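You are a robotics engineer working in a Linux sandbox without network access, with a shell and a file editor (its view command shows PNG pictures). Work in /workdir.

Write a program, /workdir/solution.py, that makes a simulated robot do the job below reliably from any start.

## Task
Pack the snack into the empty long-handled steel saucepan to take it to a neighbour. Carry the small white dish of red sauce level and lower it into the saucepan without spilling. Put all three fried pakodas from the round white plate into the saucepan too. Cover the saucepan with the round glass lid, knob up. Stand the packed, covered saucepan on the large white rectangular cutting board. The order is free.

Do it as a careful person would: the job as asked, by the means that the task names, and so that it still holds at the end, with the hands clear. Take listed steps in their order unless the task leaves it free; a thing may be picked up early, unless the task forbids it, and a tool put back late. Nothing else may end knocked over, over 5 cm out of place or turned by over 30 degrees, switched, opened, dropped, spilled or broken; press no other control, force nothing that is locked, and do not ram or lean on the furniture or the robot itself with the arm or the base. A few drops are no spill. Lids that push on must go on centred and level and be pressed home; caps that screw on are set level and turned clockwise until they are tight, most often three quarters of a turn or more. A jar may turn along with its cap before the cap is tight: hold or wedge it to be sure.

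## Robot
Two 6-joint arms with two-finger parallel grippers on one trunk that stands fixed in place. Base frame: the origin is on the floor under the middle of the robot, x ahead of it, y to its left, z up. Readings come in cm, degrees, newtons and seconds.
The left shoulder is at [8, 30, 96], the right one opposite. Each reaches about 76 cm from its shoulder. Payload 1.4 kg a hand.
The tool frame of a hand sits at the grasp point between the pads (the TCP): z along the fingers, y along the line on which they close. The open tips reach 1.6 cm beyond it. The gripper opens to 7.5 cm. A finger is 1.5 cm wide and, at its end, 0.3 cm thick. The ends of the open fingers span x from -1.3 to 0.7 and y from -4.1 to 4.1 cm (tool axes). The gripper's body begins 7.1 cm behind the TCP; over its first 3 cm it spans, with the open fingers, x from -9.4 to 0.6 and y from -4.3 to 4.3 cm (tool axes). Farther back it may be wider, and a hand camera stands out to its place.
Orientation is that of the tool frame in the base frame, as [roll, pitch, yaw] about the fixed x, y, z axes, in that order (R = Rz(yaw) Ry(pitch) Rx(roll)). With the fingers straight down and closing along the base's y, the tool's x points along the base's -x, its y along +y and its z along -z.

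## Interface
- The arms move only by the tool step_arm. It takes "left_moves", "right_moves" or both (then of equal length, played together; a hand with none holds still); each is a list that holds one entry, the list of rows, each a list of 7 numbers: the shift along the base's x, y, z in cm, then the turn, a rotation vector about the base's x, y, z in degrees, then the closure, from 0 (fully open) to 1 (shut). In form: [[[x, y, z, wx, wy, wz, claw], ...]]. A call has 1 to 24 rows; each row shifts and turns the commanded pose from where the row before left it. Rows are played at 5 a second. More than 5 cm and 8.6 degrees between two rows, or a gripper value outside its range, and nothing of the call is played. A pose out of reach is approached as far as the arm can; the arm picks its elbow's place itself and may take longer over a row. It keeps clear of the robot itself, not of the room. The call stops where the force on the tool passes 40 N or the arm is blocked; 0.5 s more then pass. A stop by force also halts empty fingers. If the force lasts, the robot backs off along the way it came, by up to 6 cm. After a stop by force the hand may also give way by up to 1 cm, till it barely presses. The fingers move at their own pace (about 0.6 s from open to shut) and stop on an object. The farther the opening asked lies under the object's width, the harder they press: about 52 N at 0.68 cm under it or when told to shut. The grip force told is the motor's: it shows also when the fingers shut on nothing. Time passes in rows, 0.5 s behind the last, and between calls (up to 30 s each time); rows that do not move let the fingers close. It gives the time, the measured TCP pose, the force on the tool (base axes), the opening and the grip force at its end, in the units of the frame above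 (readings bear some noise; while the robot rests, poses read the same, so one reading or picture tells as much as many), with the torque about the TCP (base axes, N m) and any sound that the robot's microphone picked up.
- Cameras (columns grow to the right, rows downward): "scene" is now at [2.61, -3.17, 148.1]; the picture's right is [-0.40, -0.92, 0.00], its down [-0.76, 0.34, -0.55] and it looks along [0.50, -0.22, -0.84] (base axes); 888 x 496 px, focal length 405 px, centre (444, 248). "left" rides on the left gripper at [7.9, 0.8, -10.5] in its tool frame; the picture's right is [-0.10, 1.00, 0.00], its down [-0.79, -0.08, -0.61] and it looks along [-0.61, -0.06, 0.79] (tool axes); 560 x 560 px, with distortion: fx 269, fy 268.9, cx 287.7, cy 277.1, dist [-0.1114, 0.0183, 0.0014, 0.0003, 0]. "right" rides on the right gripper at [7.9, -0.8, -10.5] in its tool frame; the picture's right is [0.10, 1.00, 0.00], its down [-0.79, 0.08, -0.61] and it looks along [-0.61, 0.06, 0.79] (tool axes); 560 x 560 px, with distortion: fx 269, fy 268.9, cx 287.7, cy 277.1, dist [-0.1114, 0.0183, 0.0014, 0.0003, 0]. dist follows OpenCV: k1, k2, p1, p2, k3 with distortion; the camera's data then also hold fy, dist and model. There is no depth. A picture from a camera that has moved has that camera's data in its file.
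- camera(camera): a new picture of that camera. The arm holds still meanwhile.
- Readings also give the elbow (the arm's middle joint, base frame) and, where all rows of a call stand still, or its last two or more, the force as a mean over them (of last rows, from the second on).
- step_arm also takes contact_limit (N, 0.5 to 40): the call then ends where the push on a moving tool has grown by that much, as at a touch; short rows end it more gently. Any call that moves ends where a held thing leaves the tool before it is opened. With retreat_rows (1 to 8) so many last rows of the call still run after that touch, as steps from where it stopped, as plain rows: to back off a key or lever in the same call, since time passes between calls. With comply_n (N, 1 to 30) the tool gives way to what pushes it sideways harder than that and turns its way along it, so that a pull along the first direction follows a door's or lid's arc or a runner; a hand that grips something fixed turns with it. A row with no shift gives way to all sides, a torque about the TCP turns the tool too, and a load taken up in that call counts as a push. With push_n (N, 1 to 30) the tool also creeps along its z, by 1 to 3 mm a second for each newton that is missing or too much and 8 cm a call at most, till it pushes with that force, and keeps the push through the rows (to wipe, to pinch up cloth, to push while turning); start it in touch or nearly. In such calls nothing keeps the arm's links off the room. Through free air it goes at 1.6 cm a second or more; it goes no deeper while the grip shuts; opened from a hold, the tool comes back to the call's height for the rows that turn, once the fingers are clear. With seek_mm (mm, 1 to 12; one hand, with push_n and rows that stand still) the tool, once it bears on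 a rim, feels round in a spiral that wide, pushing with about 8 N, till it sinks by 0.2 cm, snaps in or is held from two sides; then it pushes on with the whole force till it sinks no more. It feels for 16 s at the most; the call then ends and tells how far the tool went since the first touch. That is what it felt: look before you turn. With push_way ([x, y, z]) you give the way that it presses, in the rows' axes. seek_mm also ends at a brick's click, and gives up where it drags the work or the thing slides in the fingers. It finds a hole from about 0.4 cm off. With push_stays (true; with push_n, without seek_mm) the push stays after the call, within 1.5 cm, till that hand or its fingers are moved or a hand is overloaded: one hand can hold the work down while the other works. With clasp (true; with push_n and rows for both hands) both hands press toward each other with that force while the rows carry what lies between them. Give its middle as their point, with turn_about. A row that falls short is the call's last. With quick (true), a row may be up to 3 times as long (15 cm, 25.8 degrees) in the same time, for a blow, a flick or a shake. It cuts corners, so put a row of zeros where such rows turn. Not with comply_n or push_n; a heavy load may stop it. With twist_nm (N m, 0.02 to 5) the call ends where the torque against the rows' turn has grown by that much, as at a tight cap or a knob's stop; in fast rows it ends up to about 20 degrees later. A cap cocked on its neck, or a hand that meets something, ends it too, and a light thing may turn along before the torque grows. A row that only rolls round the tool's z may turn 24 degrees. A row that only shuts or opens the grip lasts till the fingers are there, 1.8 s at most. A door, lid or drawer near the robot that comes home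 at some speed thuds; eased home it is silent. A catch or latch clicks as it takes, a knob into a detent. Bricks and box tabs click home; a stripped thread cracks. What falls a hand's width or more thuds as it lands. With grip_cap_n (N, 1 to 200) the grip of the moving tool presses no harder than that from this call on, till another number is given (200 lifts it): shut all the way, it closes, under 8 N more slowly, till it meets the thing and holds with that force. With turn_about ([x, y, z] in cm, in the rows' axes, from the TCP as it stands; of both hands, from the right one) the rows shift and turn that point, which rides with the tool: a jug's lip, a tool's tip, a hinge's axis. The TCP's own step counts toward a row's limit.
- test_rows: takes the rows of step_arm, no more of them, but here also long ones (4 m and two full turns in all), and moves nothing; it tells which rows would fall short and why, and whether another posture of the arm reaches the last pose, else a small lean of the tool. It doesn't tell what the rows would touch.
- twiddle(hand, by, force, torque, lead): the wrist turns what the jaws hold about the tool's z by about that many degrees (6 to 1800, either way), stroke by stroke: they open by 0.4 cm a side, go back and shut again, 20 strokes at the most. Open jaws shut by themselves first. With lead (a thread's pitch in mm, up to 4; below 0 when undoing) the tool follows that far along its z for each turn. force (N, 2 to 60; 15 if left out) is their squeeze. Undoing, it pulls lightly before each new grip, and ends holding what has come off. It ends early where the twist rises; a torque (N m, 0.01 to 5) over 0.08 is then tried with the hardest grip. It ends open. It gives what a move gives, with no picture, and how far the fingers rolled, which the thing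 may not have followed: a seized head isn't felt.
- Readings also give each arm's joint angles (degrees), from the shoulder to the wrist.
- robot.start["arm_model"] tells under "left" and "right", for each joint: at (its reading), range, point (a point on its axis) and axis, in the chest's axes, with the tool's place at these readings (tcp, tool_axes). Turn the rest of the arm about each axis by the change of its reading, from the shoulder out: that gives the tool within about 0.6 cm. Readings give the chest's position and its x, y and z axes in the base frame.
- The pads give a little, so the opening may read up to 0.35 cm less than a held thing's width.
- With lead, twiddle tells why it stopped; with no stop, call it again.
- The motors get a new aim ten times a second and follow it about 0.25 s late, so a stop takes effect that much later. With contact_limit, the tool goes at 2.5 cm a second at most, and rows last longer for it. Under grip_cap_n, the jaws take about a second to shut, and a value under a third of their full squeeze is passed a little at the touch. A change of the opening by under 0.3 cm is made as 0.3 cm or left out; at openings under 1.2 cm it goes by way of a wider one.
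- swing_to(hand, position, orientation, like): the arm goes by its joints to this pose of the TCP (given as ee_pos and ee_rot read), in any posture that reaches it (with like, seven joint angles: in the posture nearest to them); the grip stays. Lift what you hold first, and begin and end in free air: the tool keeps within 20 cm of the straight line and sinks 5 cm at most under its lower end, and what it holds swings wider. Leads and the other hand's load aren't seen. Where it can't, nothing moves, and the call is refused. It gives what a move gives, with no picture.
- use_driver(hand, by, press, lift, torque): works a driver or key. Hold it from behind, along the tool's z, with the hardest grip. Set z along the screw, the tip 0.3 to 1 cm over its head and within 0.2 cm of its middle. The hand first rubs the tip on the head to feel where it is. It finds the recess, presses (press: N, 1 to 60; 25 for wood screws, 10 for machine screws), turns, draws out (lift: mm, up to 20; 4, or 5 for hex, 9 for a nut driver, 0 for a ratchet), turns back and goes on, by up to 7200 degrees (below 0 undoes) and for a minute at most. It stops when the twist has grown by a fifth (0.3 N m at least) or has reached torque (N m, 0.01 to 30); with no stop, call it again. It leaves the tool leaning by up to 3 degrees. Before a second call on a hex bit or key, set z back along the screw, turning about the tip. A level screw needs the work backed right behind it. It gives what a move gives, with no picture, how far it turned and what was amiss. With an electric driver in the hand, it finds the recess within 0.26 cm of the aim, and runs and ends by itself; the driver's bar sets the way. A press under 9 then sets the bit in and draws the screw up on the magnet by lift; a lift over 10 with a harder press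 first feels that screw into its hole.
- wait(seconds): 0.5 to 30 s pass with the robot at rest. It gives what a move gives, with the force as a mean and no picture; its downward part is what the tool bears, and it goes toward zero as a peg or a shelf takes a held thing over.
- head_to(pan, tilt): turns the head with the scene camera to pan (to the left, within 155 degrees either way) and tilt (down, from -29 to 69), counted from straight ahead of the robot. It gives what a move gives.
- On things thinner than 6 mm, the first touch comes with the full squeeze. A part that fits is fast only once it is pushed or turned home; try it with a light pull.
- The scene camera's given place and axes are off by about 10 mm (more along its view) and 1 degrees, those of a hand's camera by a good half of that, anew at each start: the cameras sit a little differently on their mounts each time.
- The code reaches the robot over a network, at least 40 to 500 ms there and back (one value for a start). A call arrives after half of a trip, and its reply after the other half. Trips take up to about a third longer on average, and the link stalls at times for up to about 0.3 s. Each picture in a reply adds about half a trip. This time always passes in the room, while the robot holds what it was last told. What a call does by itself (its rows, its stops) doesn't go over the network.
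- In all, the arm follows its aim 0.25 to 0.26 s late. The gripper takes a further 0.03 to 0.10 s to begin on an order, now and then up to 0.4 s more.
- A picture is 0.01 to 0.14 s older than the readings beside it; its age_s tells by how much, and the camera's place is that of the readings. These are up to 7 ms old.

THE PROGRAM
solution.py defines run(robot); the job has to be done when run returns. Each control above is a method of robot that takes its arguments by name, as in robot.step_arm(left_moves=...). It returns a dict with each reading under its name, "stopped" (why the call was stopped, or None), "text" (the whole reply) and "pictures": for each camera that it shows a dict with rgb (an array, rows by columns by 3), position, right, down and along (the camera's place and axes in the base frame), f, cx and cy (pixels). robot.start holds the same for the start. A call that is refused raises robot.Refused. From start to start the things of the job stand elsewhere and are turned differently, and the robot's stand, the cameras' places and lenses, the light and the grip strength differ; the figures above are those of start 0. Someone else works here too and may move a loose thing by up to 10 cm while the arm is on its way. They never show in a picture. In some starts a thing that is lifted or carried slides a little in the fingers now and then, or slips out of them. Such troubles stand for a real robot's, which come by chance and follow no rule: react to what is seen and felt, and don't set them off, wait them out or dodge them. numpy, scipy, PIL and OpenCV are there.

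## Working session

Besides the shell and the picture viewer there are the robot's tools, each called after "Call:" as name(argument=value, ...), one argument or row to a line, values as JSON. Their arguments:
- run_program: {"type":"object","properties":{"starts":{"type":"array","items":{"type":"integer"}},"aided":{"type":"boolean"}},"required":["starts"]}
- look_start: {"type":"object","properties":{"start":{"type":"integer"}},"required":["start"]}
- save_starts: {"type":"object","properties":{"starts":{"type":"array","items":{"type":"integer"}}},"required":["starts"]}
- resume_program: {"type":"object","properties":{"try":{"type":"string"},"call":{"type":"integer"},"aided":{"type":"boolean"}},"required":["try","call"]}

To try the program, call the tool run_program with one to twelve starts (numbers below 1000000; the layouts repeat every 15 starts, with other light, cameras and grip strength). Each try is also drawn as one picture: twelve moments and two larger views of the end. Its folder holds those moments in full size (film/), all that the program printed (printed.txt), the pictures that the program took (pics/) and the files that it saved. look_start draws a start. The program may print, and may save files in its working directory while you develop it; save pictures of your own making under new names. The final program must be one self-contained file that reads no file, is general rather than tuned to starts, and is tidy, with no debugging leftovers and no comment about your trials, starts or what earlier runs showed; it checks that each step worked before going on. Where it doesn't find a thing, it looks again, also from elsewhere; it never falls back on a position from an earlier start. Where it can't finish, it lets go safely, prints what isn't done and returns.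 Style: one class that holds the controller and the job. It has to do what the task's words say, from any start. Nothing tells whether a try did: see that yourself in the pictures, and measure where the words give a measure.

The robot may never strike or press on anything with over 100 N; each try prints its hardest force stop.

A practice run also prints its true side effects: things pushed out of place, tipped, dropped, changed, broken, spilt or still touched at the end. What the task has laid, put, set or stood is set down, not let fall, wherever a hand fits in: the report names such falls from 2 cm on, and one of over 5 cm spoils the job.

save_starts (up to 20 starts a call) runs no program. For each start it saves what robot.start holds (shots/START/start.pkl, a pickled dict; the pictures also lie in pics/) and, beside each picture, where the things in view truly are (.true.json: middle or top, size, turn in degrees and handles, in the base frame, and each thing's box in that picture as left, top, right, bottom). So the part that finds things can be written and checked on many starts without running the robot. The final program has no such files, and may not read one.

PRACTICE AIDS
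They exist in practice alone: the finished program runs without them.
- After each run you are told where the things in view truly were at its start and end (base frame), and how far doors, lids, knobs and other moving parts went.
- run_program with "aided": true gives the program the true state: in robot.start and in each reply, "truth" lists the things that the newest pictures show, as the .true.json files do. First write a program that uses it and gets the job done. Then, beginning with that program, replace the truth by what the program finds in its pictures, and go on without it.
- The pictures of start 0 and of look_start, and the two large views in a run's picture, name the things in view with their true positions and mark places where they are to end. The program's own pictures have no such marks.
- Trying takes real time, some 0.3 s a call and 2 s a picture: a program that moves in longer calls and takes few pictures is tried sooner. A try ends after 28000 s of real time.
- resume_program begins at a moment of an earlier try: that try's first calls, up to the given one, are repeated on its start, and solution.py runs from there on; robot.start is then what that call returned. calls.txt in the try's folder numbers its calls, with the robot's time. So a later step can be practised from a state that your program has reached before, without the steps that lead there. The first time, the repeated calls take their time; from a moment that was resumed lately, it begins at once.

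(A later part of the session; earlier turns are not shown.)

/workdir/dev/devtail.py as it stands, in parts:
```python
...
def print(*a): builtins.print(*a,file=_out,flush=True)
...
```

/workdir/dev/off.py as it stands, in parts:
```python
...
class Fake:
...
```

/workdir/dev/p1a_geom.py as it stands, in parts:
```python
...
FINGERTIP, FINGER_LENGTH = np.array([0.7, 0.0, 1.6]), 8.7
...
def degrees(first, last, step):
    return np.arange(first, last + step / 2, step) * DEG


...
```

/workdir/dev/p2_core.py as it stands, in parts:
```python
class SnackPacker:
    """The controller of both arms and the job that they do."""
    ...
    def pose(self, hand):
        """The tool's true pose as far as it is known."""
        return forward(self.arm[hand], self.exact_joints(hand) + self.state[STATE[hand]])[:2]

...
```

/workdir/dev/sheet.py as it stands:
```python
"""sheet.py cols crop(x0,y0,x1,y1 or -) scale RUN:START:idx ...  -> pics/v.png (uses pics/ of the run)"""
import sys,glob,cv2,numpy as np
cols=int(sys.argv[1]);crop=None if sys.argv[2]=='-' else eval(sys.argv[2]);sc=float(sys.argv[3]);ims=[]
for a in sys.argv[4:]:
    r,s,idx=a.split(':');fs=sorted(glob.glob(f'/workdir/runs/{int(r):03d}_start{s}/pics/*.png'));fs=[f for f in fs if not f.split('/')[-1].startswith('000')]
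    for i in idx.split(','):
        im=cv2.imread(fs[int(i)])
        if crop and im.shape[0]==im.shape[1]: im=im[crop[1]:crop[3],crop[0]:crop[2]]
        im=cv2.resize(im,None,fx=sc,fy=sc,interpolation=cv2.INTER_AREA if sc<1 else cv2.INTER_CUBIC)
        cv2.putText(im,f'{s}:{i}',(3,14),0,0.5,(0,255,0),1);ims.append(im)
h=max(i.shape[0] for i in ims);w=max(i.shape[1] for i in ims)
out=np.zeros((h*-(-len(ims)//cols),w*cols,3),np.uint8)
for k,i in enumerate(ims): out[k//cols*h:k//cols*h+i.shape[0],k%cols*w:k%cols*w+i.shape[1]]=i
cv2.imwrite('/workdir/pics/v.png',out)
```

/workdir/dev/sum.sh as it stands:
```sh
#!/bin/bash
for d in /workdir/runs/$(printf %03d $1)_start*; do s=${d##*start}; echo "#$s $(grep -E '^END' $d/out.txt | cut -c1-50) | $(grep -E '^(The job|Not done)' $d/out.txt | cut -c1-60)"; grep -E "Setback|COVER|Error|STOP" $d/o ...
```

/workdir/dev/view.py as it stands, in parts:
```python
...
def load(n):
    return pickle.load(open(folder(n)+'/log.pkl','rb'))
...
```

```bash
cd /workdir/dev; ./sum.sh 25 150 25
```

```text
#26 END 635.9 calls 298 pics 82 cpu 70.01565578499999 | Not done: lowering the dish into the saucepan; standing the 
 1 STOP 79 5 (left hand): the held thing left the tool; the commanded pose is now the measured one
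 1 Setback: the pakoda slipped out of the fingers
 1 Setback: the fingers missed the pakoda
 1 STOP 114 8 (left hand): the held thing left the tool; the commanded pose is now the measured one
 1 Setback: the pakoda slipped out of the fingers
 1 STOP 205 7 (left hand): the held thing left the tool; the commanded pose is now the measured one
 1 Setback: the pakoda slipped out of the fingers
 1 STOP 252 18 (left hand): the held thing left the tool; the commanded pose is now the measured one
 1 Setback: the dish slipped out of the fingers
 11 Setback: the dish doesn't show in the saucepan
#41 END 593.5 calls 325 pics 74 cpu 58.028566223 | The job is done.
 1 Setback: the fingers missed the pakoda
 1 STOP 228 11 (right hand): the arm was blocked; the commanded pose is now the measured one
 1 STOP 229 12 (right hand): the arm was blocked; the commanded pose is now the measured one
 1 Setback: the pan doesn't come up
 1 STOP 232 8 (right hand): the arm was blocked; the commanded pose is now the measured one
 1 STOP 233 10 (right hand): the arm was blocked; the commanded pose is now the measured one
 1 STOP 253 11 (right hand): the arm was blocked; the commanded pose is now the measured one
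 1 STOP 254 12 (right hand): the arm was blocked; the commanded pose is now the measured one
 1 Setback: the pan doesn't come up
 1 STOP 257 8 (right hand): the arm was blocked; the commanded pose is now the measured one
 1 STOP 258 10 (right hand): the arm was blocked; the commanded pose is now the measured one
 1 STOP 287 11 (right hand): the arm was blocked; the commanded pose is now the measured one
 1 STOP 288 14 (right hand): the arm was blocked; the commanded pose is now the measured one
 1 COVER [ 68.78 -21.37 97.77] tilt [-0. 0. 0.] base 8.6 off [ 0.01 -0.08 0.05]
#47 END 428.8 calls 242 pics 56 cpu 34.491681724 | The job is done.
 1 STOP 192 11 (right hand): the arm was blocked; the commanded pose is now the measured one
 1 STOP 194 11 (right hand): the arm was blocked; the commanded pose is now the measured one
 1 STOP 196 11 (right hand): the arm was blocked; the commanded pose is now the measured one
 1 COVER [ 74.02 -25.66 97.89] tilt [-0. 0. 0.] base 8.654976315469847 off [-0.22 0.05 0.1 ]
#54 END 483.2 calls 259 pics 61 cpu 39.680051712 | The job is done.
 1 STOP 213 10 (right hand): the arm was blocked; the commanded pose is now the measured one
 1 COVER [ 68.13 -30.14 97.88] tilt [-0. -0. 0.] base 8.805337489583314 off [ 0.05 -0.04 0.26]
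#56 END 743.4 calls 321 pics 83 cpu 58.745465451 | The job is done.
 1 Setback: the saucepan isn't where it was
 1 Setback: the fingers missed the pakoda
 1 STOP 94 5 (left hand): the held thing left the tool; the commanded pose is now the measured one
 1 Setback: the pakoda slipped out of the fingers
 1 STOP 204 4 (left hand): the held thing left the tool; the commanded pose is now the measured one
 1 Setback: the dish slipped out of the fingers
 1 STOP 249 19 (right hand): the arm was blocked; the commanded pose is now the measured one
 1 STOP 251 13 (right hand): the arm was blocked; the commanded pose is now the measured one
 1 STOP 252 11 (right hand): the arm was blocked; the commanded pose is now the measured one
 1 COVER [ 69.15 -22.56 98.16] tilt [-4.97 -1.15 0. ] base 8.90275780257285 off [ 0.22 -0.97 0.35]
 1 COVER [ 69.12 -22.4 98.37] tilt [-5.01 -1.15 0. ] base 9.114026409827959 off [ 0.22 -0.97 0.56]
 1 COVER [ 68.75 -21.55 98. ] tilt [-0. -0. 0.] base 8.743923773047765 off [-0.15 -0.12 0.19]
#57 END 516.6 calls 268 pics 67 cpu 42.492343191 | The job is done.
 2 Setback: the fingers missed the pakoda
 1 COVER [ 68.2 -30.64 97.82] tilt [-0. -0. 0.] base 8.743552203036746 off [0.05 0.1 0.19]
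```

View /workdir/runs/025_start26/film.png

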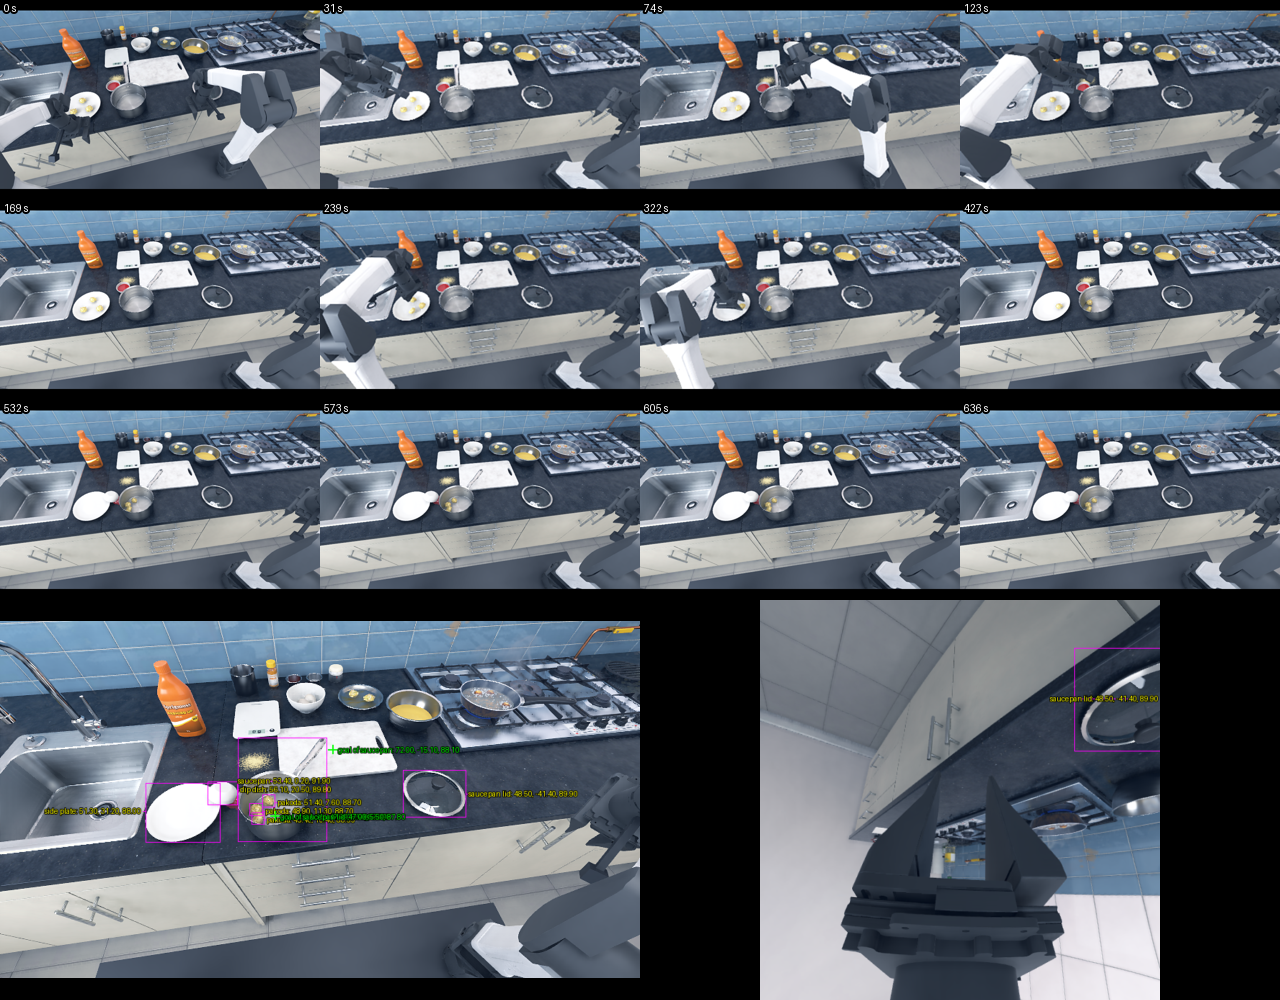

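```bash
cd /workdir/dev; grep -n "== take dish" -A48 ../runs/025_start26/out.txt | cut -c1-190 | head -70; cat mv.py
```

```text
246:== take dish left
247-  pic 56 [241 495.9s] left pack_dish/take/grasp/look_at
248-      seen dish true [62.  14.  88.5] yaw -90.0 tilt 0 [87.0, 90.0]  err [-0.04 -0.56]
249-[243 500.7s] move short 0.37 rot 0.6 left [61.17 17.57 93.95] gap 2.25 grip 0.0 F [-5.7, 1.4, -0.4]
250-  pic 57 [244 500.7s] left pack_dish/take/grasp/check_place
251-      seen dish true [62.  14.  88.5] yaw -90.0 tilt 0 [87.0, 90.0]  err [-0.22 -0.9 ]
252-[247 506.6s] move short 0.16 rot 0.2 left [60.93 17.28 90.79] gap 2.25 grip 0.1 F [5.9, -0.9, 1.1]
253-[248 508.2s] gap (0, 60) left [61.13 17.07 91.17] gap 0.33 grip 51.0 F [4.58, -0.78, 0.83]
254-  pic 58 [249 508.2s] left pack_dish/take/lift
255-[250 510.5s] move short 0.75 rot 1.2 left [60.34 17.52 92.65] gap 0.3 grip 51.1 F [-4.8, 1.3, -3.6]
256-       dish true [61.  14.5 89.9] yaw -96.0 tilt 6 [87.9, 92.0]  
257-  pic 59 [251 510.5s] left pack_dish/take/lift
258-== set_down dish ('pan',)
259-   STOP 252 stopped in row 18 (left hand): the held thing left the tool; the commanded pose is now the measured one
260-Setback: the dish slipped out of the fingers
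261-  pic 60 [255 521.2s] scene recover/survey
262-      seen board true [ 72.  -15.1  87.5] yaw -90.0 tilt 0 [87.0, 88.1] (old) err [ 0.06 -0.6 ]
263-      seen plate true [51.3 31.2 88. ] yaw -94.0 tilt 0 [87.0, 89.0]  err [ 0.12 -0.52]
264-      seen pan true [46.95  5.42 91.9 ] yaw -39.0 tilt 0 [87.0, 96.7]  err [-0.19 -0.45]
265-      seen lid true [ 48.5 -41.4  89.9] yaw 2.0 tilt 0 [87.0, 92.8]  err [-0.18 -0.58]
266-      pakodas 0
267-      pakodas 3 [49.41 10.92 88.36] err [ 0.51 -0.38] [51.79  7.17 88.36] err [ 0.39 -0.43] [46.31 10.15 88.36] err [ 0.91 -0.25]
268-  pic 61 [257 526.2s] left pack_dish/look_into_pan
269-      seen pan true [46.95  5.42 91.9 ] yaw -39.0 tilt 0 [87.0, 96.7]  err [-0.19 -0.61]
270-      pakodas 3 [48.94 10.74 88.51] err [ 0.04 -0.56] [51.47  6.92 88.54] err [ 0.07 -0.68] [45.51 10.07 88.52] err [ 0.11 -0.33]
271-      NOT SEEN dish true [56.1 20.5 89.8] yaw 49.0 tilt 161 [86.5, 93.0]  err [-7.25 -9.62]
272-Setback: the dish doesn't show in the saucepan
273-  pic 62 [259 531.9s] scene recover/survey
274-      seen board true [ 72.  -15.1  87.5] yaw -90.0 tilt 0 [87.0, 88.1] (old) err [ 0.07 -0.62]
275-      seen plate true [51.3 31.2 88. ] yaw -94.0 tilt 0 [87.0, 89.0]  err [ 0.13 -0.54]
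276-      seen pan true [46.95  5.42 91.9 ] yaw -39.0 tilt 0 [87.0, 96.7]  err [-0.22 -0.47]
277-      seen lid true [ 48.5 -41.4  89.9] yaw 2.0 tilt 0 [87.0, 92.8]  err [-0.18 -0.58]
278-      pakodas 0
279-      pakodas 3 [49.4  10.92 88.35] err [ 0.5  -0.38] [51.78  7.17 88.35] err [ 0.38 -0.43] [46.29 10.14 88.35] err [ 0.89 -0.26]
280-  pic 63 [261 536.8s] left pack_dish/look_into_pan
281-      seen pan true [46.95  5.42 91.9 ] yaw -39.0 tilt 0 [87.0, 96.7]  err [-0.2  -0.57]
282-      pakodas 3 [48.93 10.69 88.51] err [ 0.03 -0.61] [51.43  6.97 88.51] err [ 0.03 -0.63] [45.53 10.06 88.52] err [ 0.13 -0.34]
283-      NOT SEEN dish true [56.1 20.5 89.8] yaw 49.0 tilt 161 [86.5, 93.0]  err [-7.25 -9.62]
284-Setback: the dish doesn't show in the saucepan
285-  pic 64 [263 542.3s] scene recover/survey
286-      seen board true [ 72.  -15.1  87.5] yaw -90.0 tilt 0 [87.0, 88.1] (old) err [ 0.08 -0.62]
287-      seen plate true [51.3 31.2 88. ] yaw -94.0 tilt 0 [87.0, 89.0]  err [ 0.13 -0.55]
288-      seen pan true [46.95  5.42 91.9 ] yaw -39.0 tilt 0 [87.0, 96.7]  err [-0.22 -0.48]
289-      seen lid true [ 48.5 -41.4  89.9] yaw 2.0 tilt 0 [87.0, 92.8]  err [-0.18 -0.59]
290-      pakodas 0
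291-      pakodas 3 [49.4  10.91 88.36] err [ 0.5  -0.39] [51.78  7.16 88.36] err [ 0.38 -0.44] [46.3  10.14 88.36] err [ 0.9  -0.26]
292-  pic 65 [265 547.1s] left pack_dish/look_into_pan
293-      seen pan true [46.95  5.42 91.9 ] yaw -39.0 tilt 0 [87.0, 96.7]  err [-0.22 -0.58]
294-      pakodas 3 [48.92 10.63 88.49] err [ 0.02 -0.67] [51.43  6.95 88.49] err [ 0.03 -0.65] [45.51 10.05 88.5 ] err [ 0.11 -0.35]
import sys,pickle,numpy as np
np.set_printoptions(precision=2,suppress=True,linewidth=200)
sys.path.insert(0,'/workdir/dev')
run,start,a,b=map(int,sys.argv[1:5]);name=sys.argv[5] if len(sys.argv)>5 else None
D=pickle.load(open(f'/workdir/runs/{run:03d}_start{start}/log.pkl','rb'))
for m in D['moves']:
    if a<=m['call']<=b:
        r=m['read'];kw=m['kw']
        for h in('left','right'):
            if h+'_moves' in kw:
                R=np.array(kw[h+'_moves'][0])
                print(m['call'],r['time_s'],h,'rows',len(R),'sum',R[:,:6].sum(0),'claw',round(R[-1,6],2),'| pos',r[h+'_ee_pos'],'gap',r[h+'_finger_gap'],'g',r[h+'_grasp_force'],'F',r[h+'_contact_force'],(r['stopped'] or '')[:60])
                if len(sys.argv)>6: print(R)
        if name:
            for t in r.get('truth') or []:
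                if name in t['name']: print('       ',t['name'],t['centre'],t['yaw'],t['tilt'],t['foot_top_z'])
```

```bash
cd /workdir/dev; grep -n "== take dish" -A40 ../runs/025_start56/out.txt | cut -c1-190 | head -60; cat t_bl3.py
```

```text
193:== take dish left
194-  pic 46 [175 416.1s] left pack_dish/take/grasp/look_at
195-      seen dish true [62.  14.  88.5] yaw -90.0 tilt 0 [87.0, 90.0]  err [-0.19 -1.02]
196-[177 420.8s] move short 0.12 rot 0.3 left [60.99 17.09 93.54] gap 2.22 grip 0.0 F [-6.0, 2.4, -1.6]
197-  pic 47 [178 420.8s] left pack_dish/take/grasp/check_place
198-      seen dish true [62.  14.  88.5] yaw -90.0 tilt 0 [87.0, 90.0]  err [-0.26 -1.25]
199-[181 427.1s] move short 0.14 rot 0.3 left [60.9  16.95 91.15] gap 2.22 grip 0.1 F [-1.9, 0.3, -1.5]
200-[182 428.9s] gap (0, 60) left [61.01 16.8  91.31] gap 0.33 grip 51.4 F [4.38, -0.5, 0.06]
201-  pic 48 [183 428.9s] left pack_dish/take/lift
202-[184 431.7s] move short 0.52 rot 1.0 left [60.4  17.08 93.28] gap 0.33 grip 50.8 F [-3.8, 1.8, -3.2]
203-       dish true [61.2 14.2 90.3] yaw -93.0 tilt 4 [88.4, 92.2]  
204-  pic 49 [185 431.7s] left pack_dish/take/lift
205-== set_down dish ('plate',)
206-[188 441.3s] move short 0.27 rot 0.5 left [50.66 34.47 94.1 ] gap 0.33 grip 51.3 F [2.3, -0.6, 0.7]
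207-       dish true [51.2 31.2 91.4] yaw -93.0 tilt 4 [89.6, 93.3]  
208-  pic 50 [189 441.3s] left pack_dish/set_down/check_place
209-      seen plate true [51.4 31.3 88. ] yaw -92.0 tilt 0 [87.0, 89.0]  err [ 0.01 -0.71]
210-[191 446.2s] landed 0.44 [-0.16 -0.19  0.44] left [50.37 34.56 91.98] gap 0.33 grip 51.5 F [3.7, 0.5, -1.6]
211-       dish true [50.9 31.3 89.3] yaw -94.0 tilt 4 [87.5, 91.1]  
212-[192 448.0s] gap (1.6300000000000001,) left [50.38 34.58 92.01] gap 1.63 grip 0.1 F [-0.5, -0.48, -1.78]
213-      let go dish true [51.  31.4 89.1] yaw -94.0 tilt 0 [87.6, 90.6]  err [ 0.24 -1.01]
214:== take dish left
215-  pic 51 [195 452.8s] left pack_dish/take/grasp/look_at
216-      seen dish true [51.  31.4 89.1] yaw -94.0 tilt 0 [87.6, 90.6]  err [-0.   -0.89]
217-[197 458.2s] move short 0.24 rot 0.4 left [50.38 26.33 93.99] gap 2.22 grip 0.0 F [5.1, -0.1, 0.6]
218-  pic 52 [198 458.2s] left pack_dish/take/grasp/check_place
219-      seen dish true [51.  31.4 89.1] yaw -94.0 tilt 0 [87.6, 90.6]  err [ 0.09 -0.79]
220-[200 463.1s] move short 0.24 rot 0.4 left [50.49 26.34 91.46] gap 2.22 grip 0.0 F [-0.4, 0.6, 0.3]
221-[201 464.9s] gap (0, 60) left [50.55 26.42 91.49] gap 0.37 grip 51.0 F [-2.6, 0.34, 1.17]
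222-  pic 53 [202 464.9s] left pack_dish/take/lift
223-   STOP 204 stopped in row 4 (left hand): the held thing left the tool; the commanded pose is now the measured one
224-Setback: the dish slipped out of the fingers
225-  pic 54 [207 475.5s] scene recover/survey
226-      seen board true [ 72.  -15.1  87.5] yaw -90.0 tilt 0 [87.0, 88.1] (old) err [-0.24 -0.87]
227-      seen plate true [51.4 31.3 88. ] yaw -92.0 tilt 0 [87.0, 89.0]  err [-0.01 -0.91]
228-      seen pan true [46.64  5.25 91.9 ] yaw -41.0 tilt 0 [87.0, 96.7]  err [-0.51 -0.77]
229-      seen dish true [50.9 31.  89.1] yaw -92.0 tilt 0 [87.6, 90.6]  err [ 0.12 -0.94]
230-      seen lid true [ 48.5 -41.4  89.9] yaw 2.0 tilt 0 [87.0, 92.8]  err [-0.59 -0.52]
231-      pakodas 0
232-      pakodas 3 [68.58 11.16 88.38] err [20.88  8.56] [47.99  1.98 88.38] err [ 0.29 -0.62] [45.84 -0.12 88.38] err [0.74 0.18]
233:== take dish left
234-  pic 55 [209 481.2s] left pack_dish/take/grasp/look_at
235-      seen dish true [50.9 31.  89.1] yaw -92.0 tilt 0 [87.6, 90.6]  err [ 0.11 -0.87]
236-[211 486.5s] move short 0.23 rot 0.3 left [50.47 25.92 93.98] gap 2.18 grip 0.1 F [3.8, -0.5, -0.5]
237-  pic 56 [212 486.5s] left pack_dish/take/grasp/check_place
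238-      seen dish true [50.9 31.  89.1] yaw -92.0 tilt 0 [87.6, 90.6]  err [ 0.07 -0.73]
239-[214 491.0s] move short 0.23 rot 0.5 left [50.47 26.06 91.54] gap 2.18 grip 0.0 F [1.1, -0.7, -0.2]
240-[215 493.0s] gap (0, 60) left [50.5  26.08 91.61] gap 0.41 grip 51.0 F [1.52, -0.78, 1.16]
241-  pic 57 [216 493.0s] left pack_dish/take/lift
242-[218 497.8s] move short 0.11 rot 0.5 left [50.34 25.96 93.84] gap 0.37 grip 51.6 F [-1.7, 0.2, -1.6]
243-       dish true [50.8 30.6 91.1] yaw -93.0 tilt 4 [89.2, 92.9]  
244-  pic 58 [219 497.8s] left pack_dish/take/lift
245-== set_down dish ('pan',)
246-[223 510.1s] move short 0.17 rot 0.5 left [ 41.31   2.97 101.62] gap 0.3 grip 51.3 F [-3.9, 3.4, -2.5]
247-       dish true [45.1  5.6 98.6] yaw -147.0 tilt 4 [96.7, 100.5]  
248-  pic 59 [224 510.1s] left pack_dish/set_down/check_place
249-      seen pan true [46.64  5.25 91.9 ] yaw -41.0 tilt 0 [87.0, 96.7]  err [-0.42 -0.42]
250-[225 514.3s] move short 0.16 rot 0.1 left [44.88  4.47 93.83] gap 0.3 grip 51.1 F [-2.3, 0.1, 0.2]
251-       dish true [48.5  7.4 90.9] yaw -147.0 tilt 4 [89.1, 92.7]  
252-[227 518.3s] landed 0.57 [ 0.12 -0.22  0.57] left [45.11  4.3  91.99] gap 0.3 grip 50.8 F [-4.0, 3.0, -1.9]
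exec(open('off.py').read())
np.set_printoptions(precision=1,suppress=True,linewidth=200)
for d in sorted(sum([glob.glob(f'../runs/{int(r):03d}_start*') for r in sys.argv[1].split(',')],[])):
    D=pickle.load(open(d+'/log.pkl','rb'));r=Fake();r.start=D['start'];b=SnackPacker(r);h='right'
    aim=b.read_pose(h);out=[];last=D['start']
    for m in D['moves']:
        R=m['read'];b.reading=R
        if h+'_moves' in m['kw']:
            rows=np.array(m['kw'][h+'_moves'][0])
            for row in rows: aim=aim[0]+row[:3],turn(row[3:6]*DEG)@aim[1]
            p,Q=b.read_pose(h)
            if rows[-1,6]==1 and .4<R['right_finger_gap']<1.4:
                q=b.exact_joints(h);qa,miss=inverse(b.arm[h],*aim,q)
                T={t['name']:t for t in R.get('truth') or []}.get('saucepan')
                out.append(f"  {m['call']} n{len(rows)} lag {length(aim[0]-p):.1f} {aim[0]-p} rot {length(turn_between(Q,aim[1]))/DEG:.0f} dq {(qa-q)/DEG} q {q/DEG} M {R['right_moment']} "+(f"t{T['tilt']} z{T['foot_top_z'][0]}" if T else '')+(' BLOCK' if R['stopped'] else ''))
        if R['stopped']: aim=b.read_pose(h)
    print(d);print('\n'.join(out[int(sys.argv[2]):int(sys.argv[3]) or None]))
```

```bash
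cd /workdir/dev; python mv.py 25 26 247 254 dish v | cut -c1-220; python mv.py 25 56 200 206 dish | cut -c1-220; cat ../runs/025_start26/printed.txt | head; ls ../runs/025_start26 ../runs/025_start26/film
```

```text
247 506.6 left rows 4 sum [ 0.02  0.1   0.79 -0.07 -0.81  0.16] claw 0.71 | pos [61.08, 17.78, 90.45] gap 2.25 g 0.1 F [5.9, -0.9, 1.1] 
[[ 0.01  0.02  0.18 -0.02 -0.18  0.04  0.71]
 [ 0.01  0.06  0.44 -0.04 -0.45  0.09  0.71]
 [ 0.01  0.02  0.18 -0.02 -0.18  0.04  0.71]
 [ 0.    0.    0.    0.    0.    0.    0.71]]
        dip dish [62.0, 14.0, 88.5] -90.0 0 [87.0, 90.0]
248 508.2 left rows 3 sum [0. 0. 0. 0. 0. 0.] claw 1.0 | pos [61.28, 17.57, 90.83] gap 0.33 g 51.0 F [4.9, -1.9, 1.2] 
[[0. 0. 0. 0. 0. 0. 1.]
 [0. 0. 0. 0. 0. 0. 1.]
 [0. 0. 0. 0. 0. 0. 1.]]
        dip dish [61.8, 14.0, 88.6] -96.0 4 [86.9, 90.4]
250 510.5 left rows 5 sum [-0.21  0.19  1.92  0.42  0.54 -0.02] claw 1.0 | pos [60.51, 18.01, 92.32] gap 0.3 g 51.1 F [-4.8, 1.3, -3.6] 
[[-0.03  0.03  0.27  0.06  0.08 -0.    1.  ]
 [-0.07  0.07  0.69  0.15  0.19 -0.01  1.  ]
 [-0.07  0.07  0.69  0.15  0.19 -0.01  1.  ]
 [-0.03  0.03  0.27  0.06  0.08 -0.    1.  ]
 [ 0.    0.    0.    0.    0.    0.    1.  ]]
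        dip dish [61.0, 14.5, 89.9] -96.0 6 [87.9, 92.0]
252 515.5 left rows 18 sum [-12.79  -3.11  13.55  -0.62  -0.02 -30.66] claw 1.0 | pos [50.03, 15.4, 105.61] gap 0.0 g 34.8 F [-4.7, 0.9, -2.9] stopped in row 18 (left hand): the held thing left the tool;
[[-0.17  0.04  0.47 -0.   -0.    0.    1.  ]
 [-0.42  0.09  1.18 -0.   -0.    0.    1.  ]
 [-0.42  0.09  1.18 -0.   -0.    0.    1.  ]
 [-0.42  0.09  1.18 -0.   -0.    0.    1.  ]
 [-0.42  0.09  1.18 -0.   -0.    0.    1.  ]
 [-0.42  0.09  1.18 -0.   -0.    0.    1.  ]
 [-0.42  0.09  1.18 -0.   -0.    0.    1.  ]
 [-0.17  0.04  0.47 -0.   -0.    0.    1.  ]
 [-0.42 -0.16  0.24 -0.03 -0.   -1.3   1.  ]
 [-1.06 -0.4   0.59 -0.07 -0.   -3.26  1.  ]
 [-1.06 -0.4   0.59 -0.07 -0.   -3.26  1.  ]
 [-1.06 -0.4   0.59 -0.07 -0.   -3.26  1.  ]
 [-1.06 -0.4   0.59 -0.07 -0.   -3.26  1.  ]
 [-1.06 -0.4   0.59 -0.07 -0.   -3.26  1.  ]
 [-1.06 -0.4   0.59 -0.07 -0.   -3.26  1.  ]
 [-1.06 -0.4   0.59 -0.07 -0.   -3.26  1.  ]
 [-1.06 -0.4   0.59 -0.07 -0.   -3.26  1.  ]
 [-1.06 -0.4   0.59 -0.07 -0.   -3.26  1.  ]]
        dip dish [56.1, 20.6, 89.8] 49.0 161 [86.5, 93.0]
253 517.3 left rows 5 sum [ 0.05 -0.01  3.03 -0.   -0.01  0.  ] claw 1.0 | pos [50.0, 15.44, 108.77] gap 0.0 g 35.0 F [-4.5, 1.6, -3.4] 
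[[ 0.01 -0.    0.43 -0.   -0.    0.    1.  ]
 [ 0.02 -0.    1.08 -0.   -0.    0.    1.  ]
 [ 0.02 -0.    1.08 -0.   -0.    0.    1.  ]
 [ 0.01 -0.    0.43 -0.   -0.    0.    1.  ]
 [ 0.    0.    0.    0.    0.    0.    1.  ]]
        dip dish [56.1, 20.5, 89.8] 49.0 161 [86.5, 93.0]
254 521.2 left rows 15 sum [-30.23  38.71  -2.96   9.95   3.26  77.01] claw 1.0 | pos [19.84, 53.81, 105.67] gap 0.0 g 34.9 F [0.0, -1.0, -0.7] 
[[-0.94  1.21 -0.09  0.31  0.1   2.41  1.  ]
 [-2.36  3.02 -0.23  0.78  0.26  6.02  1.  ]
 [-2.36  3.02 -0.23  0.78  0.26  6.02  1.  ]
 [-2.36  3.02 -0.23  0.78  0.26  6.02  1.  ]
 [-2.36  3.02 -0.23  0.78  0.26  6.02  1.  ]
 [-2.36  3.02 -0.23  0.78  0.26  6.02  1.  ]
 [-2.36  3.02 -0.23  0.78  0.26  6.02  1.  ]
 [-2.36  3.02 -0.23  0.78  0.26  6.02  1.  ]
 [-2.36  3.02 -0.23  0.78  0.26  6.02  1.  ]
 [-2.36  3.02 -0.23  0.78  0.26  6.02  1.  ]
 [-2.36  3.02 -0.23  0.78  0.26  6.02  1.  ]
 [-2.36  3.02 -0.23  0.78  0.26  6.02  1.  ]
 [-2.36  3.02 -0.23  0.78  0.26  6.02  1.  ]
 [-0.94  1.21 -0.09  0.31  0.1   2.41  1.  ]
 [ 0.    0.    0.    0.    0.    0.    1.  ]]
        dip dish [56.1, 20.5, 89.8] 49.0 161 [86.5, 93.0]
200 463.1 left rows 3 sum [-0.09  0.14 -0.62  0.02  0.84  0.05] claw 0.71 | pos [50.67, 27.04, 91.09] gap 2.22 g 0.0 F [-0.4, 0.6, 0.3] 
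        dip dish [51.0, 31.4, 89.1] -94.0 0 [87.6, 90.6]
201 464.9 left rows 3 sum [0. 0. 0. 0. 0. 0.] claw 1.0 | pos [50.73, 27.12, 91.12] gap 0.37 g 51.0 F [-3.0, 0.6, 0.9] 
        dip dish [51.0, 31.3, 89.1] -95.0 0 [87.6, 90.6]
203 467.9 left rows 6 sum [ 0.02 -0.03  2.27 -0.15  0.44 -0.13] claw 1.0 | pos [50.33, 27.07, 92.67] gap 0.37 g 50.9 F [-4.1, -0.2, -2.1] 
        dip dish [50.5, 31.1, 90.4] -94.0 4 [88.5, 92.2]
204 469.7 left rows 4 sum [ 0.42  0.02  0.72  0.14 -1.06 -0.01] claw 1.0 | pos [50.84, 26.95, 93.31] gap 0.0 g 36.8 F [-1.9, 0.9, -2.3] stopped in row 4 (left hand): the held thing left the tool; 
        dip dish [50.9, 31.0, 89.1] -92.0 0 [87.6, 90.6]
205 471.8 left rows 5 sum [ 0.02 -0.    3.   -0.   -0.   -0.  ] claw 1.0 | pos [50.78, 26.94, 96.05] gap 0.0 g 36.7 F [-2.8, 1.3, -2.2] 
        dip dish [50.9, 31.0, 89.1] -92.0 0 [87.6, 90.6]
206 475.5 left rows 13 sum [-31.06  27.45   9.95  -5.6  -11.6   53.77] claw 1.0 | pos [19.75, 54.41, 106.2] gap 0.0 g 36.7 F [0.0, -1.5, -2.7] 
        dip dish [50.9, 31.0, 89.1] -92.0 0 [87.6, 90.6]
../runs/025_start26:
calls.txt
film
film.png
log.pkl
out.txt
pics
printed.txt
solution.py

../runs/025_start26/film:
00_0s.png
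01_31s.png
02_74s.png
03_123s.png
04_169s.png
05_239s.png
06_322s.png
07_427s.png
08_532s.png
09_573s.png
10_605s.png
11_636s.png
```

```bash
cd /workdir; python dev/sheet.py 3 - 0.75 25:26:57,58,59 25:56:52,53,58 && echo ok
```

```text
ok
```

View /workdir/pics/v.png

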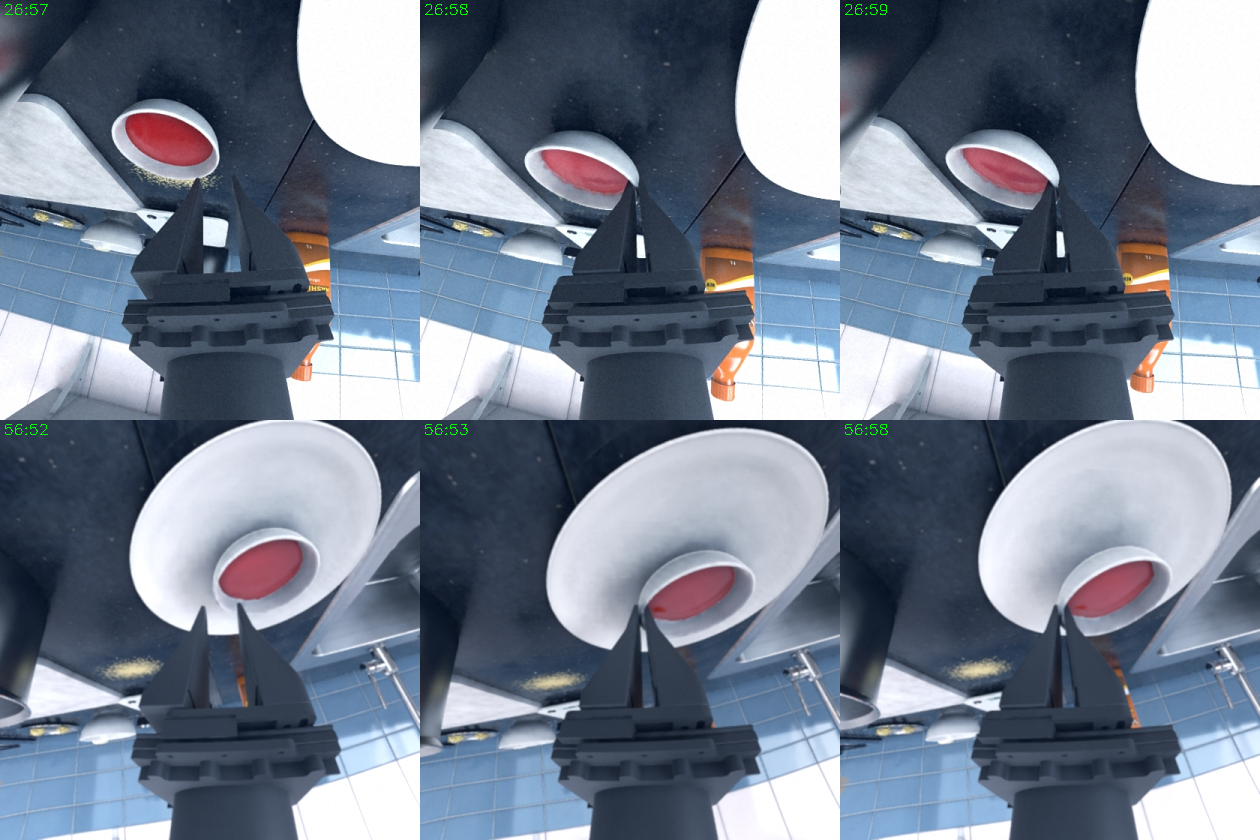

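```bash
cd /workdir/dev; cat off.py; cat > t_ds.py <<'E'
exec(open('off.py').read())
np.set_printoptions(precision=2,suppress=True,linewidth=200)
for d in sorted(sum([glob.glob(f'../runs/{int(r):03d}_start*') for r in sys.argv[1].split(',')],[])):
    try: D=pickle.load(open(d+'/log.pkl','rb'))
    except Exception: continue
    r=Fake();r.start=D['start'];b=SnackPacker(r);h='left';b.state=D['end']['state']
    out=[];was=False
    for m in D['moves']:
        R=m['read'];b.reading=R
        if h+'_moves' in m['kw']:
            rows=np.array(m['kw'][h+'_moves'][0])
            T={t['name']:t for t in R.get('truth') or []}.get('dip dish')
            held=rows[-1,6]==1 and .1<R['left_finger_gap']<.9
            if held and T:
                p,Q=b.pose(h);tip=p+Q@FINGERTIP;c=np.array(T['centre'])
                x=(c-tip)@Q
                if not was: out.append('\n    ');x0=x;out.append(f'[{m["call"]}] th{np.degrees(np.arccos(-Q[2,2])):.0f} depth{c[2]+1.47-tip[2]:.1f}')
                out.append(f'{(x-x0)[2]:.1f}/{T["tilt"]}'+('S' if R['stopped'] and 'left the' in R['stopped'] else ''))
            elif was and rows[-1,6]==1 and R['left_finger_gap']<.1: out.append(f'LOST z{b.pose(h)[0][2]:.0f} '+(str(T['tilt']) if T else ''))
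            was=bool(held and (T or was))
    if out: print(d[8:],*out)
E
ls ../runs | sed 's/_.*//' | uniq -c | tr '\n' ' '; python t_ds.py 18,19,20,21,22,23,25 2>&1 | cut -c1-150
```

```text
import view as V,glob,os,sys,pickle
_src=''.join(open(f'/workdir/dev/{f}').read() for f in sorted(os.listdir('/workdir/dev')) if f[0]=='p' and f[1].isdigit() and f.endswith('.py'))
exec(_src)
np.set_printoptions(precision=2,suppress=True,linewidth=200)
class Fake:
    def camera(s,camera): return {'pictures':{camera:s.pic}}
def at(D,i):
    r=Fake();r.start=D['start'];b=SnackPacker(r);b.mount=D['mount'];e=D['log'][i]
    b.reading=e['read'];n=len(e['state']);b.state[:n]=e['state'];b.cov[:n,:n]=e['cov'];b.base.update(e['base']);r.pic=e['pic']
    for k,v in e.get('extra',{}).items(): setattr(b,k,v)
    return b,b.picture(e['cam'])
def truth(D,i,n): return [t for t in D['log'][i]['truth'] or [] if t['name']==n]
def draw(v,curves,S=1,im=None):
    im=cv2.resize(v.rgb,None,fx=S,fy=S,interpolation=cv2.INTER_CUBIC) if im is None else im
    for c,col in zip(curves,[(0,255,0),(255,0,255),(0,255,255),(255,255,0)]*9):
        for p in c: cv2.circle(im,tuple(int(x) for x in np.clip((p+.5)*S,-999,9999)),1,col,-1)
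    return im if v.camera=='scene' else np.ascontiguousarray(im[::-1,::-1])
def rect(c,s,z):
    P=np.array([[-1,-1],[1,-1],[1,1],[-1,1],[-1,-1]])*np.array(s)/2+c
    return np.vstack([np.c_[np.linspace(a,b,40)[3:-3],np.full(34,z)] for a,b in zip(P,P[1:])])
def true_pose(b,v,T,spans=(25,20,12,8,5,3,3)):
    h=v.camera;c=np.array(T['dip dish'][:2]+[89.95])
    B=rect(T['plastic board'][:2],[26,38],88.1);B[68:,2]=87.1
    shapes=[circle(9.96,144)+(T['side plate'][:2]+[88.9]),B,c+silhouette('dish',v.position-c)]
    x=np.zeros(6)
    def px(x,s): return to_pixels(v,(s-v.position-x[:3])@(v.axes@turn(x[3:]).T).T)
    for span in spans:
        obs=[]
        for s in shapes:
            p=px(x,s);n,o,cl,_=find_edges(v,p,span);obs.append((p+n*o[:,None],n,cl))
        f=least_squares(lambda x:np.r_[np.concatenate([(((px(x,s)-t)*n).sum(1))[cl] for s,(t,n,cl) in zip(shapes,obs)]),x/[1,1,1,.05,.05,.05]],x,loss='cauchy',f_scale=span/5);x=f.x
    m=b.mount[h];axes=v.axes@turn(x[3:]).T;tool=axes.T@m.axes;tcp=v.position+x[:3]-tool@m.position
    return tcp,tool,np.median(np.abs(f.fun)),[px(x,s) for s in shapes]
      1 002       1 003       6 004       4 005       1 006       1 007       1 008       1 009       1 010       3 011       8 012      12 013      12 014       1 015       1 016       1 017       1 018       1 019       1 020      12 021       6 022      12 023       1 024       6 025 021_start18 
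     [145] th40 depth0.8 0.0/0 0.1/4 0.1/3 -0.2/3 -0.2/3 -0.2/3 -0.2/3 -0.3/3 
     [164] th29 depth0.4 0.0/3 0.0/5 0.0/6 0.2/6 0.2/5 0.2/5 0.1/5 0.0/3 0.1/3
021_start26 
     [131] th32 depth0.4 0.0/4 0.0/6 -0.2/6 -0.3/6 -0.3/6 -0.3/6 -0.3/6 0.1/7 0.2/6 0.1/7 0.1/7 0.1/7 0.1/6 0.2/6 0.2/6 0.1/6 
     [162] th28 depth0.7 0.0/0 0.1/3 -0.2/4 -0.2/4 -0.2/4 -0.2/3 
     [179] th26 depth0.6 0.0/1 0.1/4 0.1/4 0.1/4 0.1/4 0.1/3 0.0/2 0.0/2 -0.0/2 -0.1/0 -0.5/5 -0.1/2 0.1/8 0.1/3 0.1/3 0.1/4 0.0/4 0.1/4 
     [213] th26 depth1.0 0.0/1 0.1/4 0.2/4 0.1/4 0.2/5 0.2/4 0.2/3 0.2/4 0.2/4 0.2/4 0.2/4 0.2/3 0.1/3
021_start28 
     [131] th45 depth0.6 0.0/2 0.0/4 -0.1/4 -0.1/4 -0.2/5 -0.1/4 
     [149] th26 depth1.1 0.0/1 0.1/4 0.1/4 LOST z101 0 
     [166] th25 depth1.2 0.0/0 0.1/4 0.2/3 0.2/3 0.3/3 0.2/4 0.2/3 0.2/3 0.2/1 0.2/1
021_start29 
     [129] th48 depth0.6 0.0/0 0.0/2 -0.0/2 -0.0/1 -0.0/2 0.1/3 
     [151] th28 depth0.9 0.0/2 0.2/5 0.2/5 0.2/8 0.2/8 0.2/7 0.3/7 0.3/7 0.0/4 0.1/4
021_start30 
     [129] th40 depth0.3 0.0/2 0.0/5 -0.1/5 -0.1/5 -0.1/5 -0.1/5 -0.1/5 
     [149] th26 depth0.8 0.0/3 0.1/5 0.2/6 0.2/6 0.2/6 0.2/6 0.3/6 0.2/5 0.1/4 -0.0/3 -0.0/3 -0.3/3 0.1/3 0.2/8 0.5/7 0.6/8 0.6/7 0.4/5 0.5/5 
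     [182] th26 depth0.8 0.0/1 0.2/3 0.2/4 0.3/4 0.2/4 0.3/4 0.3/3 0.3/3 0.3/3 0.3/3 0.2/3 0.3/3 0.3/3 0.1/3 0.2/2
021_start31 
     [85] th10 depth0.2 0.0/0S LOST z95 0 
     [169] th46 depth0.6 0.0/1 0.1/5 0.2/5 0.1/5 0.0/5 0.0/5 -0.1/5 -0.0/5 -0.1/5 -0.2/3 -0.1/3 
     [194] th28 depth1.5 0.0/2 0.1/4 0.0/3 0.4/5 0.4/4 0.5/4 0.5/4 0.5/3 0.5/3
021_start32 
     [167] th45 depth0.5 0.0/1 0.1/4 0.2/3 -0.1/3 -0.1/3 -0.1/3 -0.2/4 -0.1/4 -0.2/4 
     [187] th26 depth0.7 0.0/2 0.1/4 0.1/4 0.1/4 0.1/4 0.2/4 0.1/4 0.1/4 0.1/4 0.1/4 0.1/3
021_start34 
     [144] th34 depth0.7 0.0/2 0.1/5 0.3/6 0.3/6 0.3/5 0.3/4 0.3/5 0.3/4 0.3/4
021_start35 
     [174] th42 depth0.9 0.0/0 0.2/3 0.2/3 -0.1/3 -0.1/2 -0.2/4 -0.1/3 -0.1/3 
     [193] th26 depth0.8 0.0/3 0.1/5 0.0/6 0.4/6 0.5/6 0.5/6 0.5/6 0.5/6 0.3/3 0.4/3
021_start36 
     [166] th37 depth0.5 0.0/2 0.1/5 -0.0/6 -0.1/5 -0.1/4 -0.1/4 
     [184] th26 depth1.6 0.0/0 0.1/4 0.2/4 0.2/4 0.4/5 0.3/5 0.4/4 0.3/4 0.4/4 0.3/3
021_start38 
     [65] th18 depth-8.1 0.0/0S LOST z103 0 
     [189] th45 depth0.6 0.0/0 0.1/2 -0.0/4 -0.0/3 -0.1/2 -0.0/4 -0.0/4 
     [208] th28 depth1.1 0.0/1 0.2/3 0.5/4 0.5/4 0.5/4 0.5/3 0.5/3 0.5/2 0.5/2
021_start42 
     [139] th54 depth0.6 0.0/0 0.2/4 0.2/4 -0.0/4 -0.0/4 -0.0/4 -0.1/4 -0.1/3 
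     [161] th29 depth0.9 0.0/2 0.1/5 0.2/5 0.4/6 0.4/6 0.4/5 0.5/5 0.4/4 0.4/4
022_start4 
     [250] th2 depth0.4 0.0/0S LOST z91 0
023_start12 
     [146] th48 depth0.5 0.0/1 0.1/4 0.1/4 -0.2/4 -0.2/4 -0.2/4 -0.2/3 -0.3/3 
     [166] th26 depth0.9 0.0/3 0.1/6 0.0/6 0.2/5 0.2/5 0.3/5 0.4/6 0.3/6 0.3/5 0.2/4 0.2/4
023_start14 
     [145] th48 depth0.5 0.0/1 0.1/3 0.0/2 -0.0/2 0.0/2 -0.0/2 0.0/2 
     [163] th26 depth0.6 0.0/1 0.2/4 0.2/5 0.1/6 0.2/6 0.3/6 0.2/6 -0.0/2 -0.0/1 0.1/1
023_start17 
     [168] th48 depth0.7 0.0/0 0.1/3 0.1/3 -0.0/3 -0.1/3 -0.1/4 -0.1/4 -0.1/3 
     [188] th26 depth0.7 0.0/3 0.1/5 -0.1/6 0.1/6 0.1/5 0.1/5 0.1/5 0.1/4 0.1/5 -0.0/3 -0.1/3 0.0/4
023_start20 
     [154] th43 depth0.9 0.0/2 0.1/5 0.1/5 -0.0/4 -0.1/4 -0.1/5 -0.1/4 -0.2/4 
     [173] th26 depth1.1 0.0/4 0.1/6 0.0/6 0.2/6 0.1/6 0.2/5 0.0/4 -0.0/4 0.1/4
023_start23 
     [139] th48 depth0.7 0.0/3 0.0/5 0.0/5 0.0/5 -0.0/4 -0.1/5 -0.0/5 -0.1/5 -0.0/5 
     [162] th28 depth1.1 0.0/2 0.2/5 0.2/4 0.2/4 0.3/6 0.3/4 0.4/4 0.4/5 0.4/5 0.4/4 0.4/4 0.3/4
023_start26 
     [143] th32 depth0.4 0.0/3 0.1/6 0.2/8 0.2/8 0.2/7 0.2/6 0.2/6 0.2/7 0.2/7 0.2/6 0.1/5 0.2/5
023_start27 
     [183] th45 depth0.5 0.0/1 0.0/2 -0.4/3 -0.4/3 -0.3/3 -0.3/2 -0.4/2 
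     [201] th29 depth0.6 0.0/2 0.2/5 0.2/5 0.4/5 0.4/5 0.4/6 0.4/6 0.4/5 0.3/4 0.2/3 0.3/3
023_start30 
     [134] th36 depth0.6 0.0/2 0.1/3 -0.3/4 -0.3/4 -0.3/4 -0.4/3 -0.3/3 -0.3/4 -0.3/4 -0.3/5 -0.3/5 -0.3/4
023_start33 
     [175] th39 depth0.9 0.0/1 0.1/4 0.2/4 -0.2/3 -0.2/4 -0.3/5 -0.3/4 -0.3/4 
     [195] th26 depth0.7 0.0/1 0.3/7 0.4/8 0.4/7 0.6/7 0.6/7 0.6/7 0.6/7 0.6/7 0.6/7 0.5/6 0.5/6 0.5/6
023_start39 
     [135] th39 depth0.7 0.0/1 0.1/3 -0.2/3 -0.2/3 -0.2/4 -0.2/3 -0.2/3 
     [154] th26 depth0.8 0.0/0 0.1/3 0.2/3 0.4/4 0.5/4 0.5/4 0.6/4 0.6/2 0.5/0 0.5/0
023_start41 
     [223] th31 depth0.3 0.0/1 0.2/5 0.1/6 0.1/5 0.1/5 0.1/5 0.2/5 0.0/5 0.1/6 0.1/6 -0.3/2 -0.4/0 -0.3/0
023_start7 
     [64] th3 depth0.1 0.0/0S LOST z94 0 
     [223] th45 depth0.6 0.0/3 0.1/4 -0.1/5 -0.1/5 -0.1/4 -0.1/5 -0.1/5 
     [244] th29 depth0.8 0.0/4 0.2/6 0.2/6 0.4/6 0.3/6 0.4/6 0.4/6 0.4/6 0.3/5 0.3/4 0.3/4
025_start26 
     [248] th31 depth0.6 0.0/4 0.1/6 LOST z106 161
025_start41 
     [174] th34 depth0.6 0.0/1 0.1/3 -0.0/3 0.1/4 0.1/4 0.0/4 -0.0/3 0.0/3 
     [195] th31 depth0.9 0.0/1 0.2/3 0.2/3 0.2/4 0.3/5 0.3/5 0.4/4 0.2/1 0.0/0 0.1/0
025_start47 
     [139] th45 depth0.4 0.0/2 0.0/3 -0.0/4 -0.2/4 -0.1/3 -0.3/3 -0.1/3 
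     [158] th29 depth0.4 0.0/4 0.2/6 0.1/7 0.2/7 0.2/6 0.2/6 0.2/6 -0.0/3 -0.1/2 -0.0/2
025_start54 
     [150] th39 depth0.5 0.0/0 0.1/3 0.2/6 -0.0/5 0.0/5 0.0/6 -0.0/4 -0.0/3 0.0/3 
     [172] th26 depth1.0 0.0/2 0.2/5 0.2/6 0.3/7 0.6/7 0.6/6 0.7/6 0.7/6 0.7/6 0.8/5 0.7/5 0.6/5 0.5/4 0.5/4
025_start56 
     [182] th34 depth0.3 0.0/1 0.1/4 -0.1/4 -0.3/4 -0.3/4 -0.4/4 -0.4/4 
     [201] th26 depth0.7 0.0/0 0.2/4 LOST z94 0 
     [215] th26 depth0.7 0.0/0 0.2/4 0.1/4 0.2/4 0.3/4 0.4/3 0.4/4 0.3/4 0.3/3 0.2/3
025_start57 
     [173] th46 depth0.3 0.0/2 0.2/4 -0.0/5 -0.2/5 -0.1/4 -0.2/4 -0.2/4 
     [192] th26 depth0.9 0.0/3 0.1/6 0.2/6 0.0/5 -0.0/6 0.0/6 0.0/4 0.1/5 0.1/5 0.1/5 0.1/3 0.0/3 0.0/3
```

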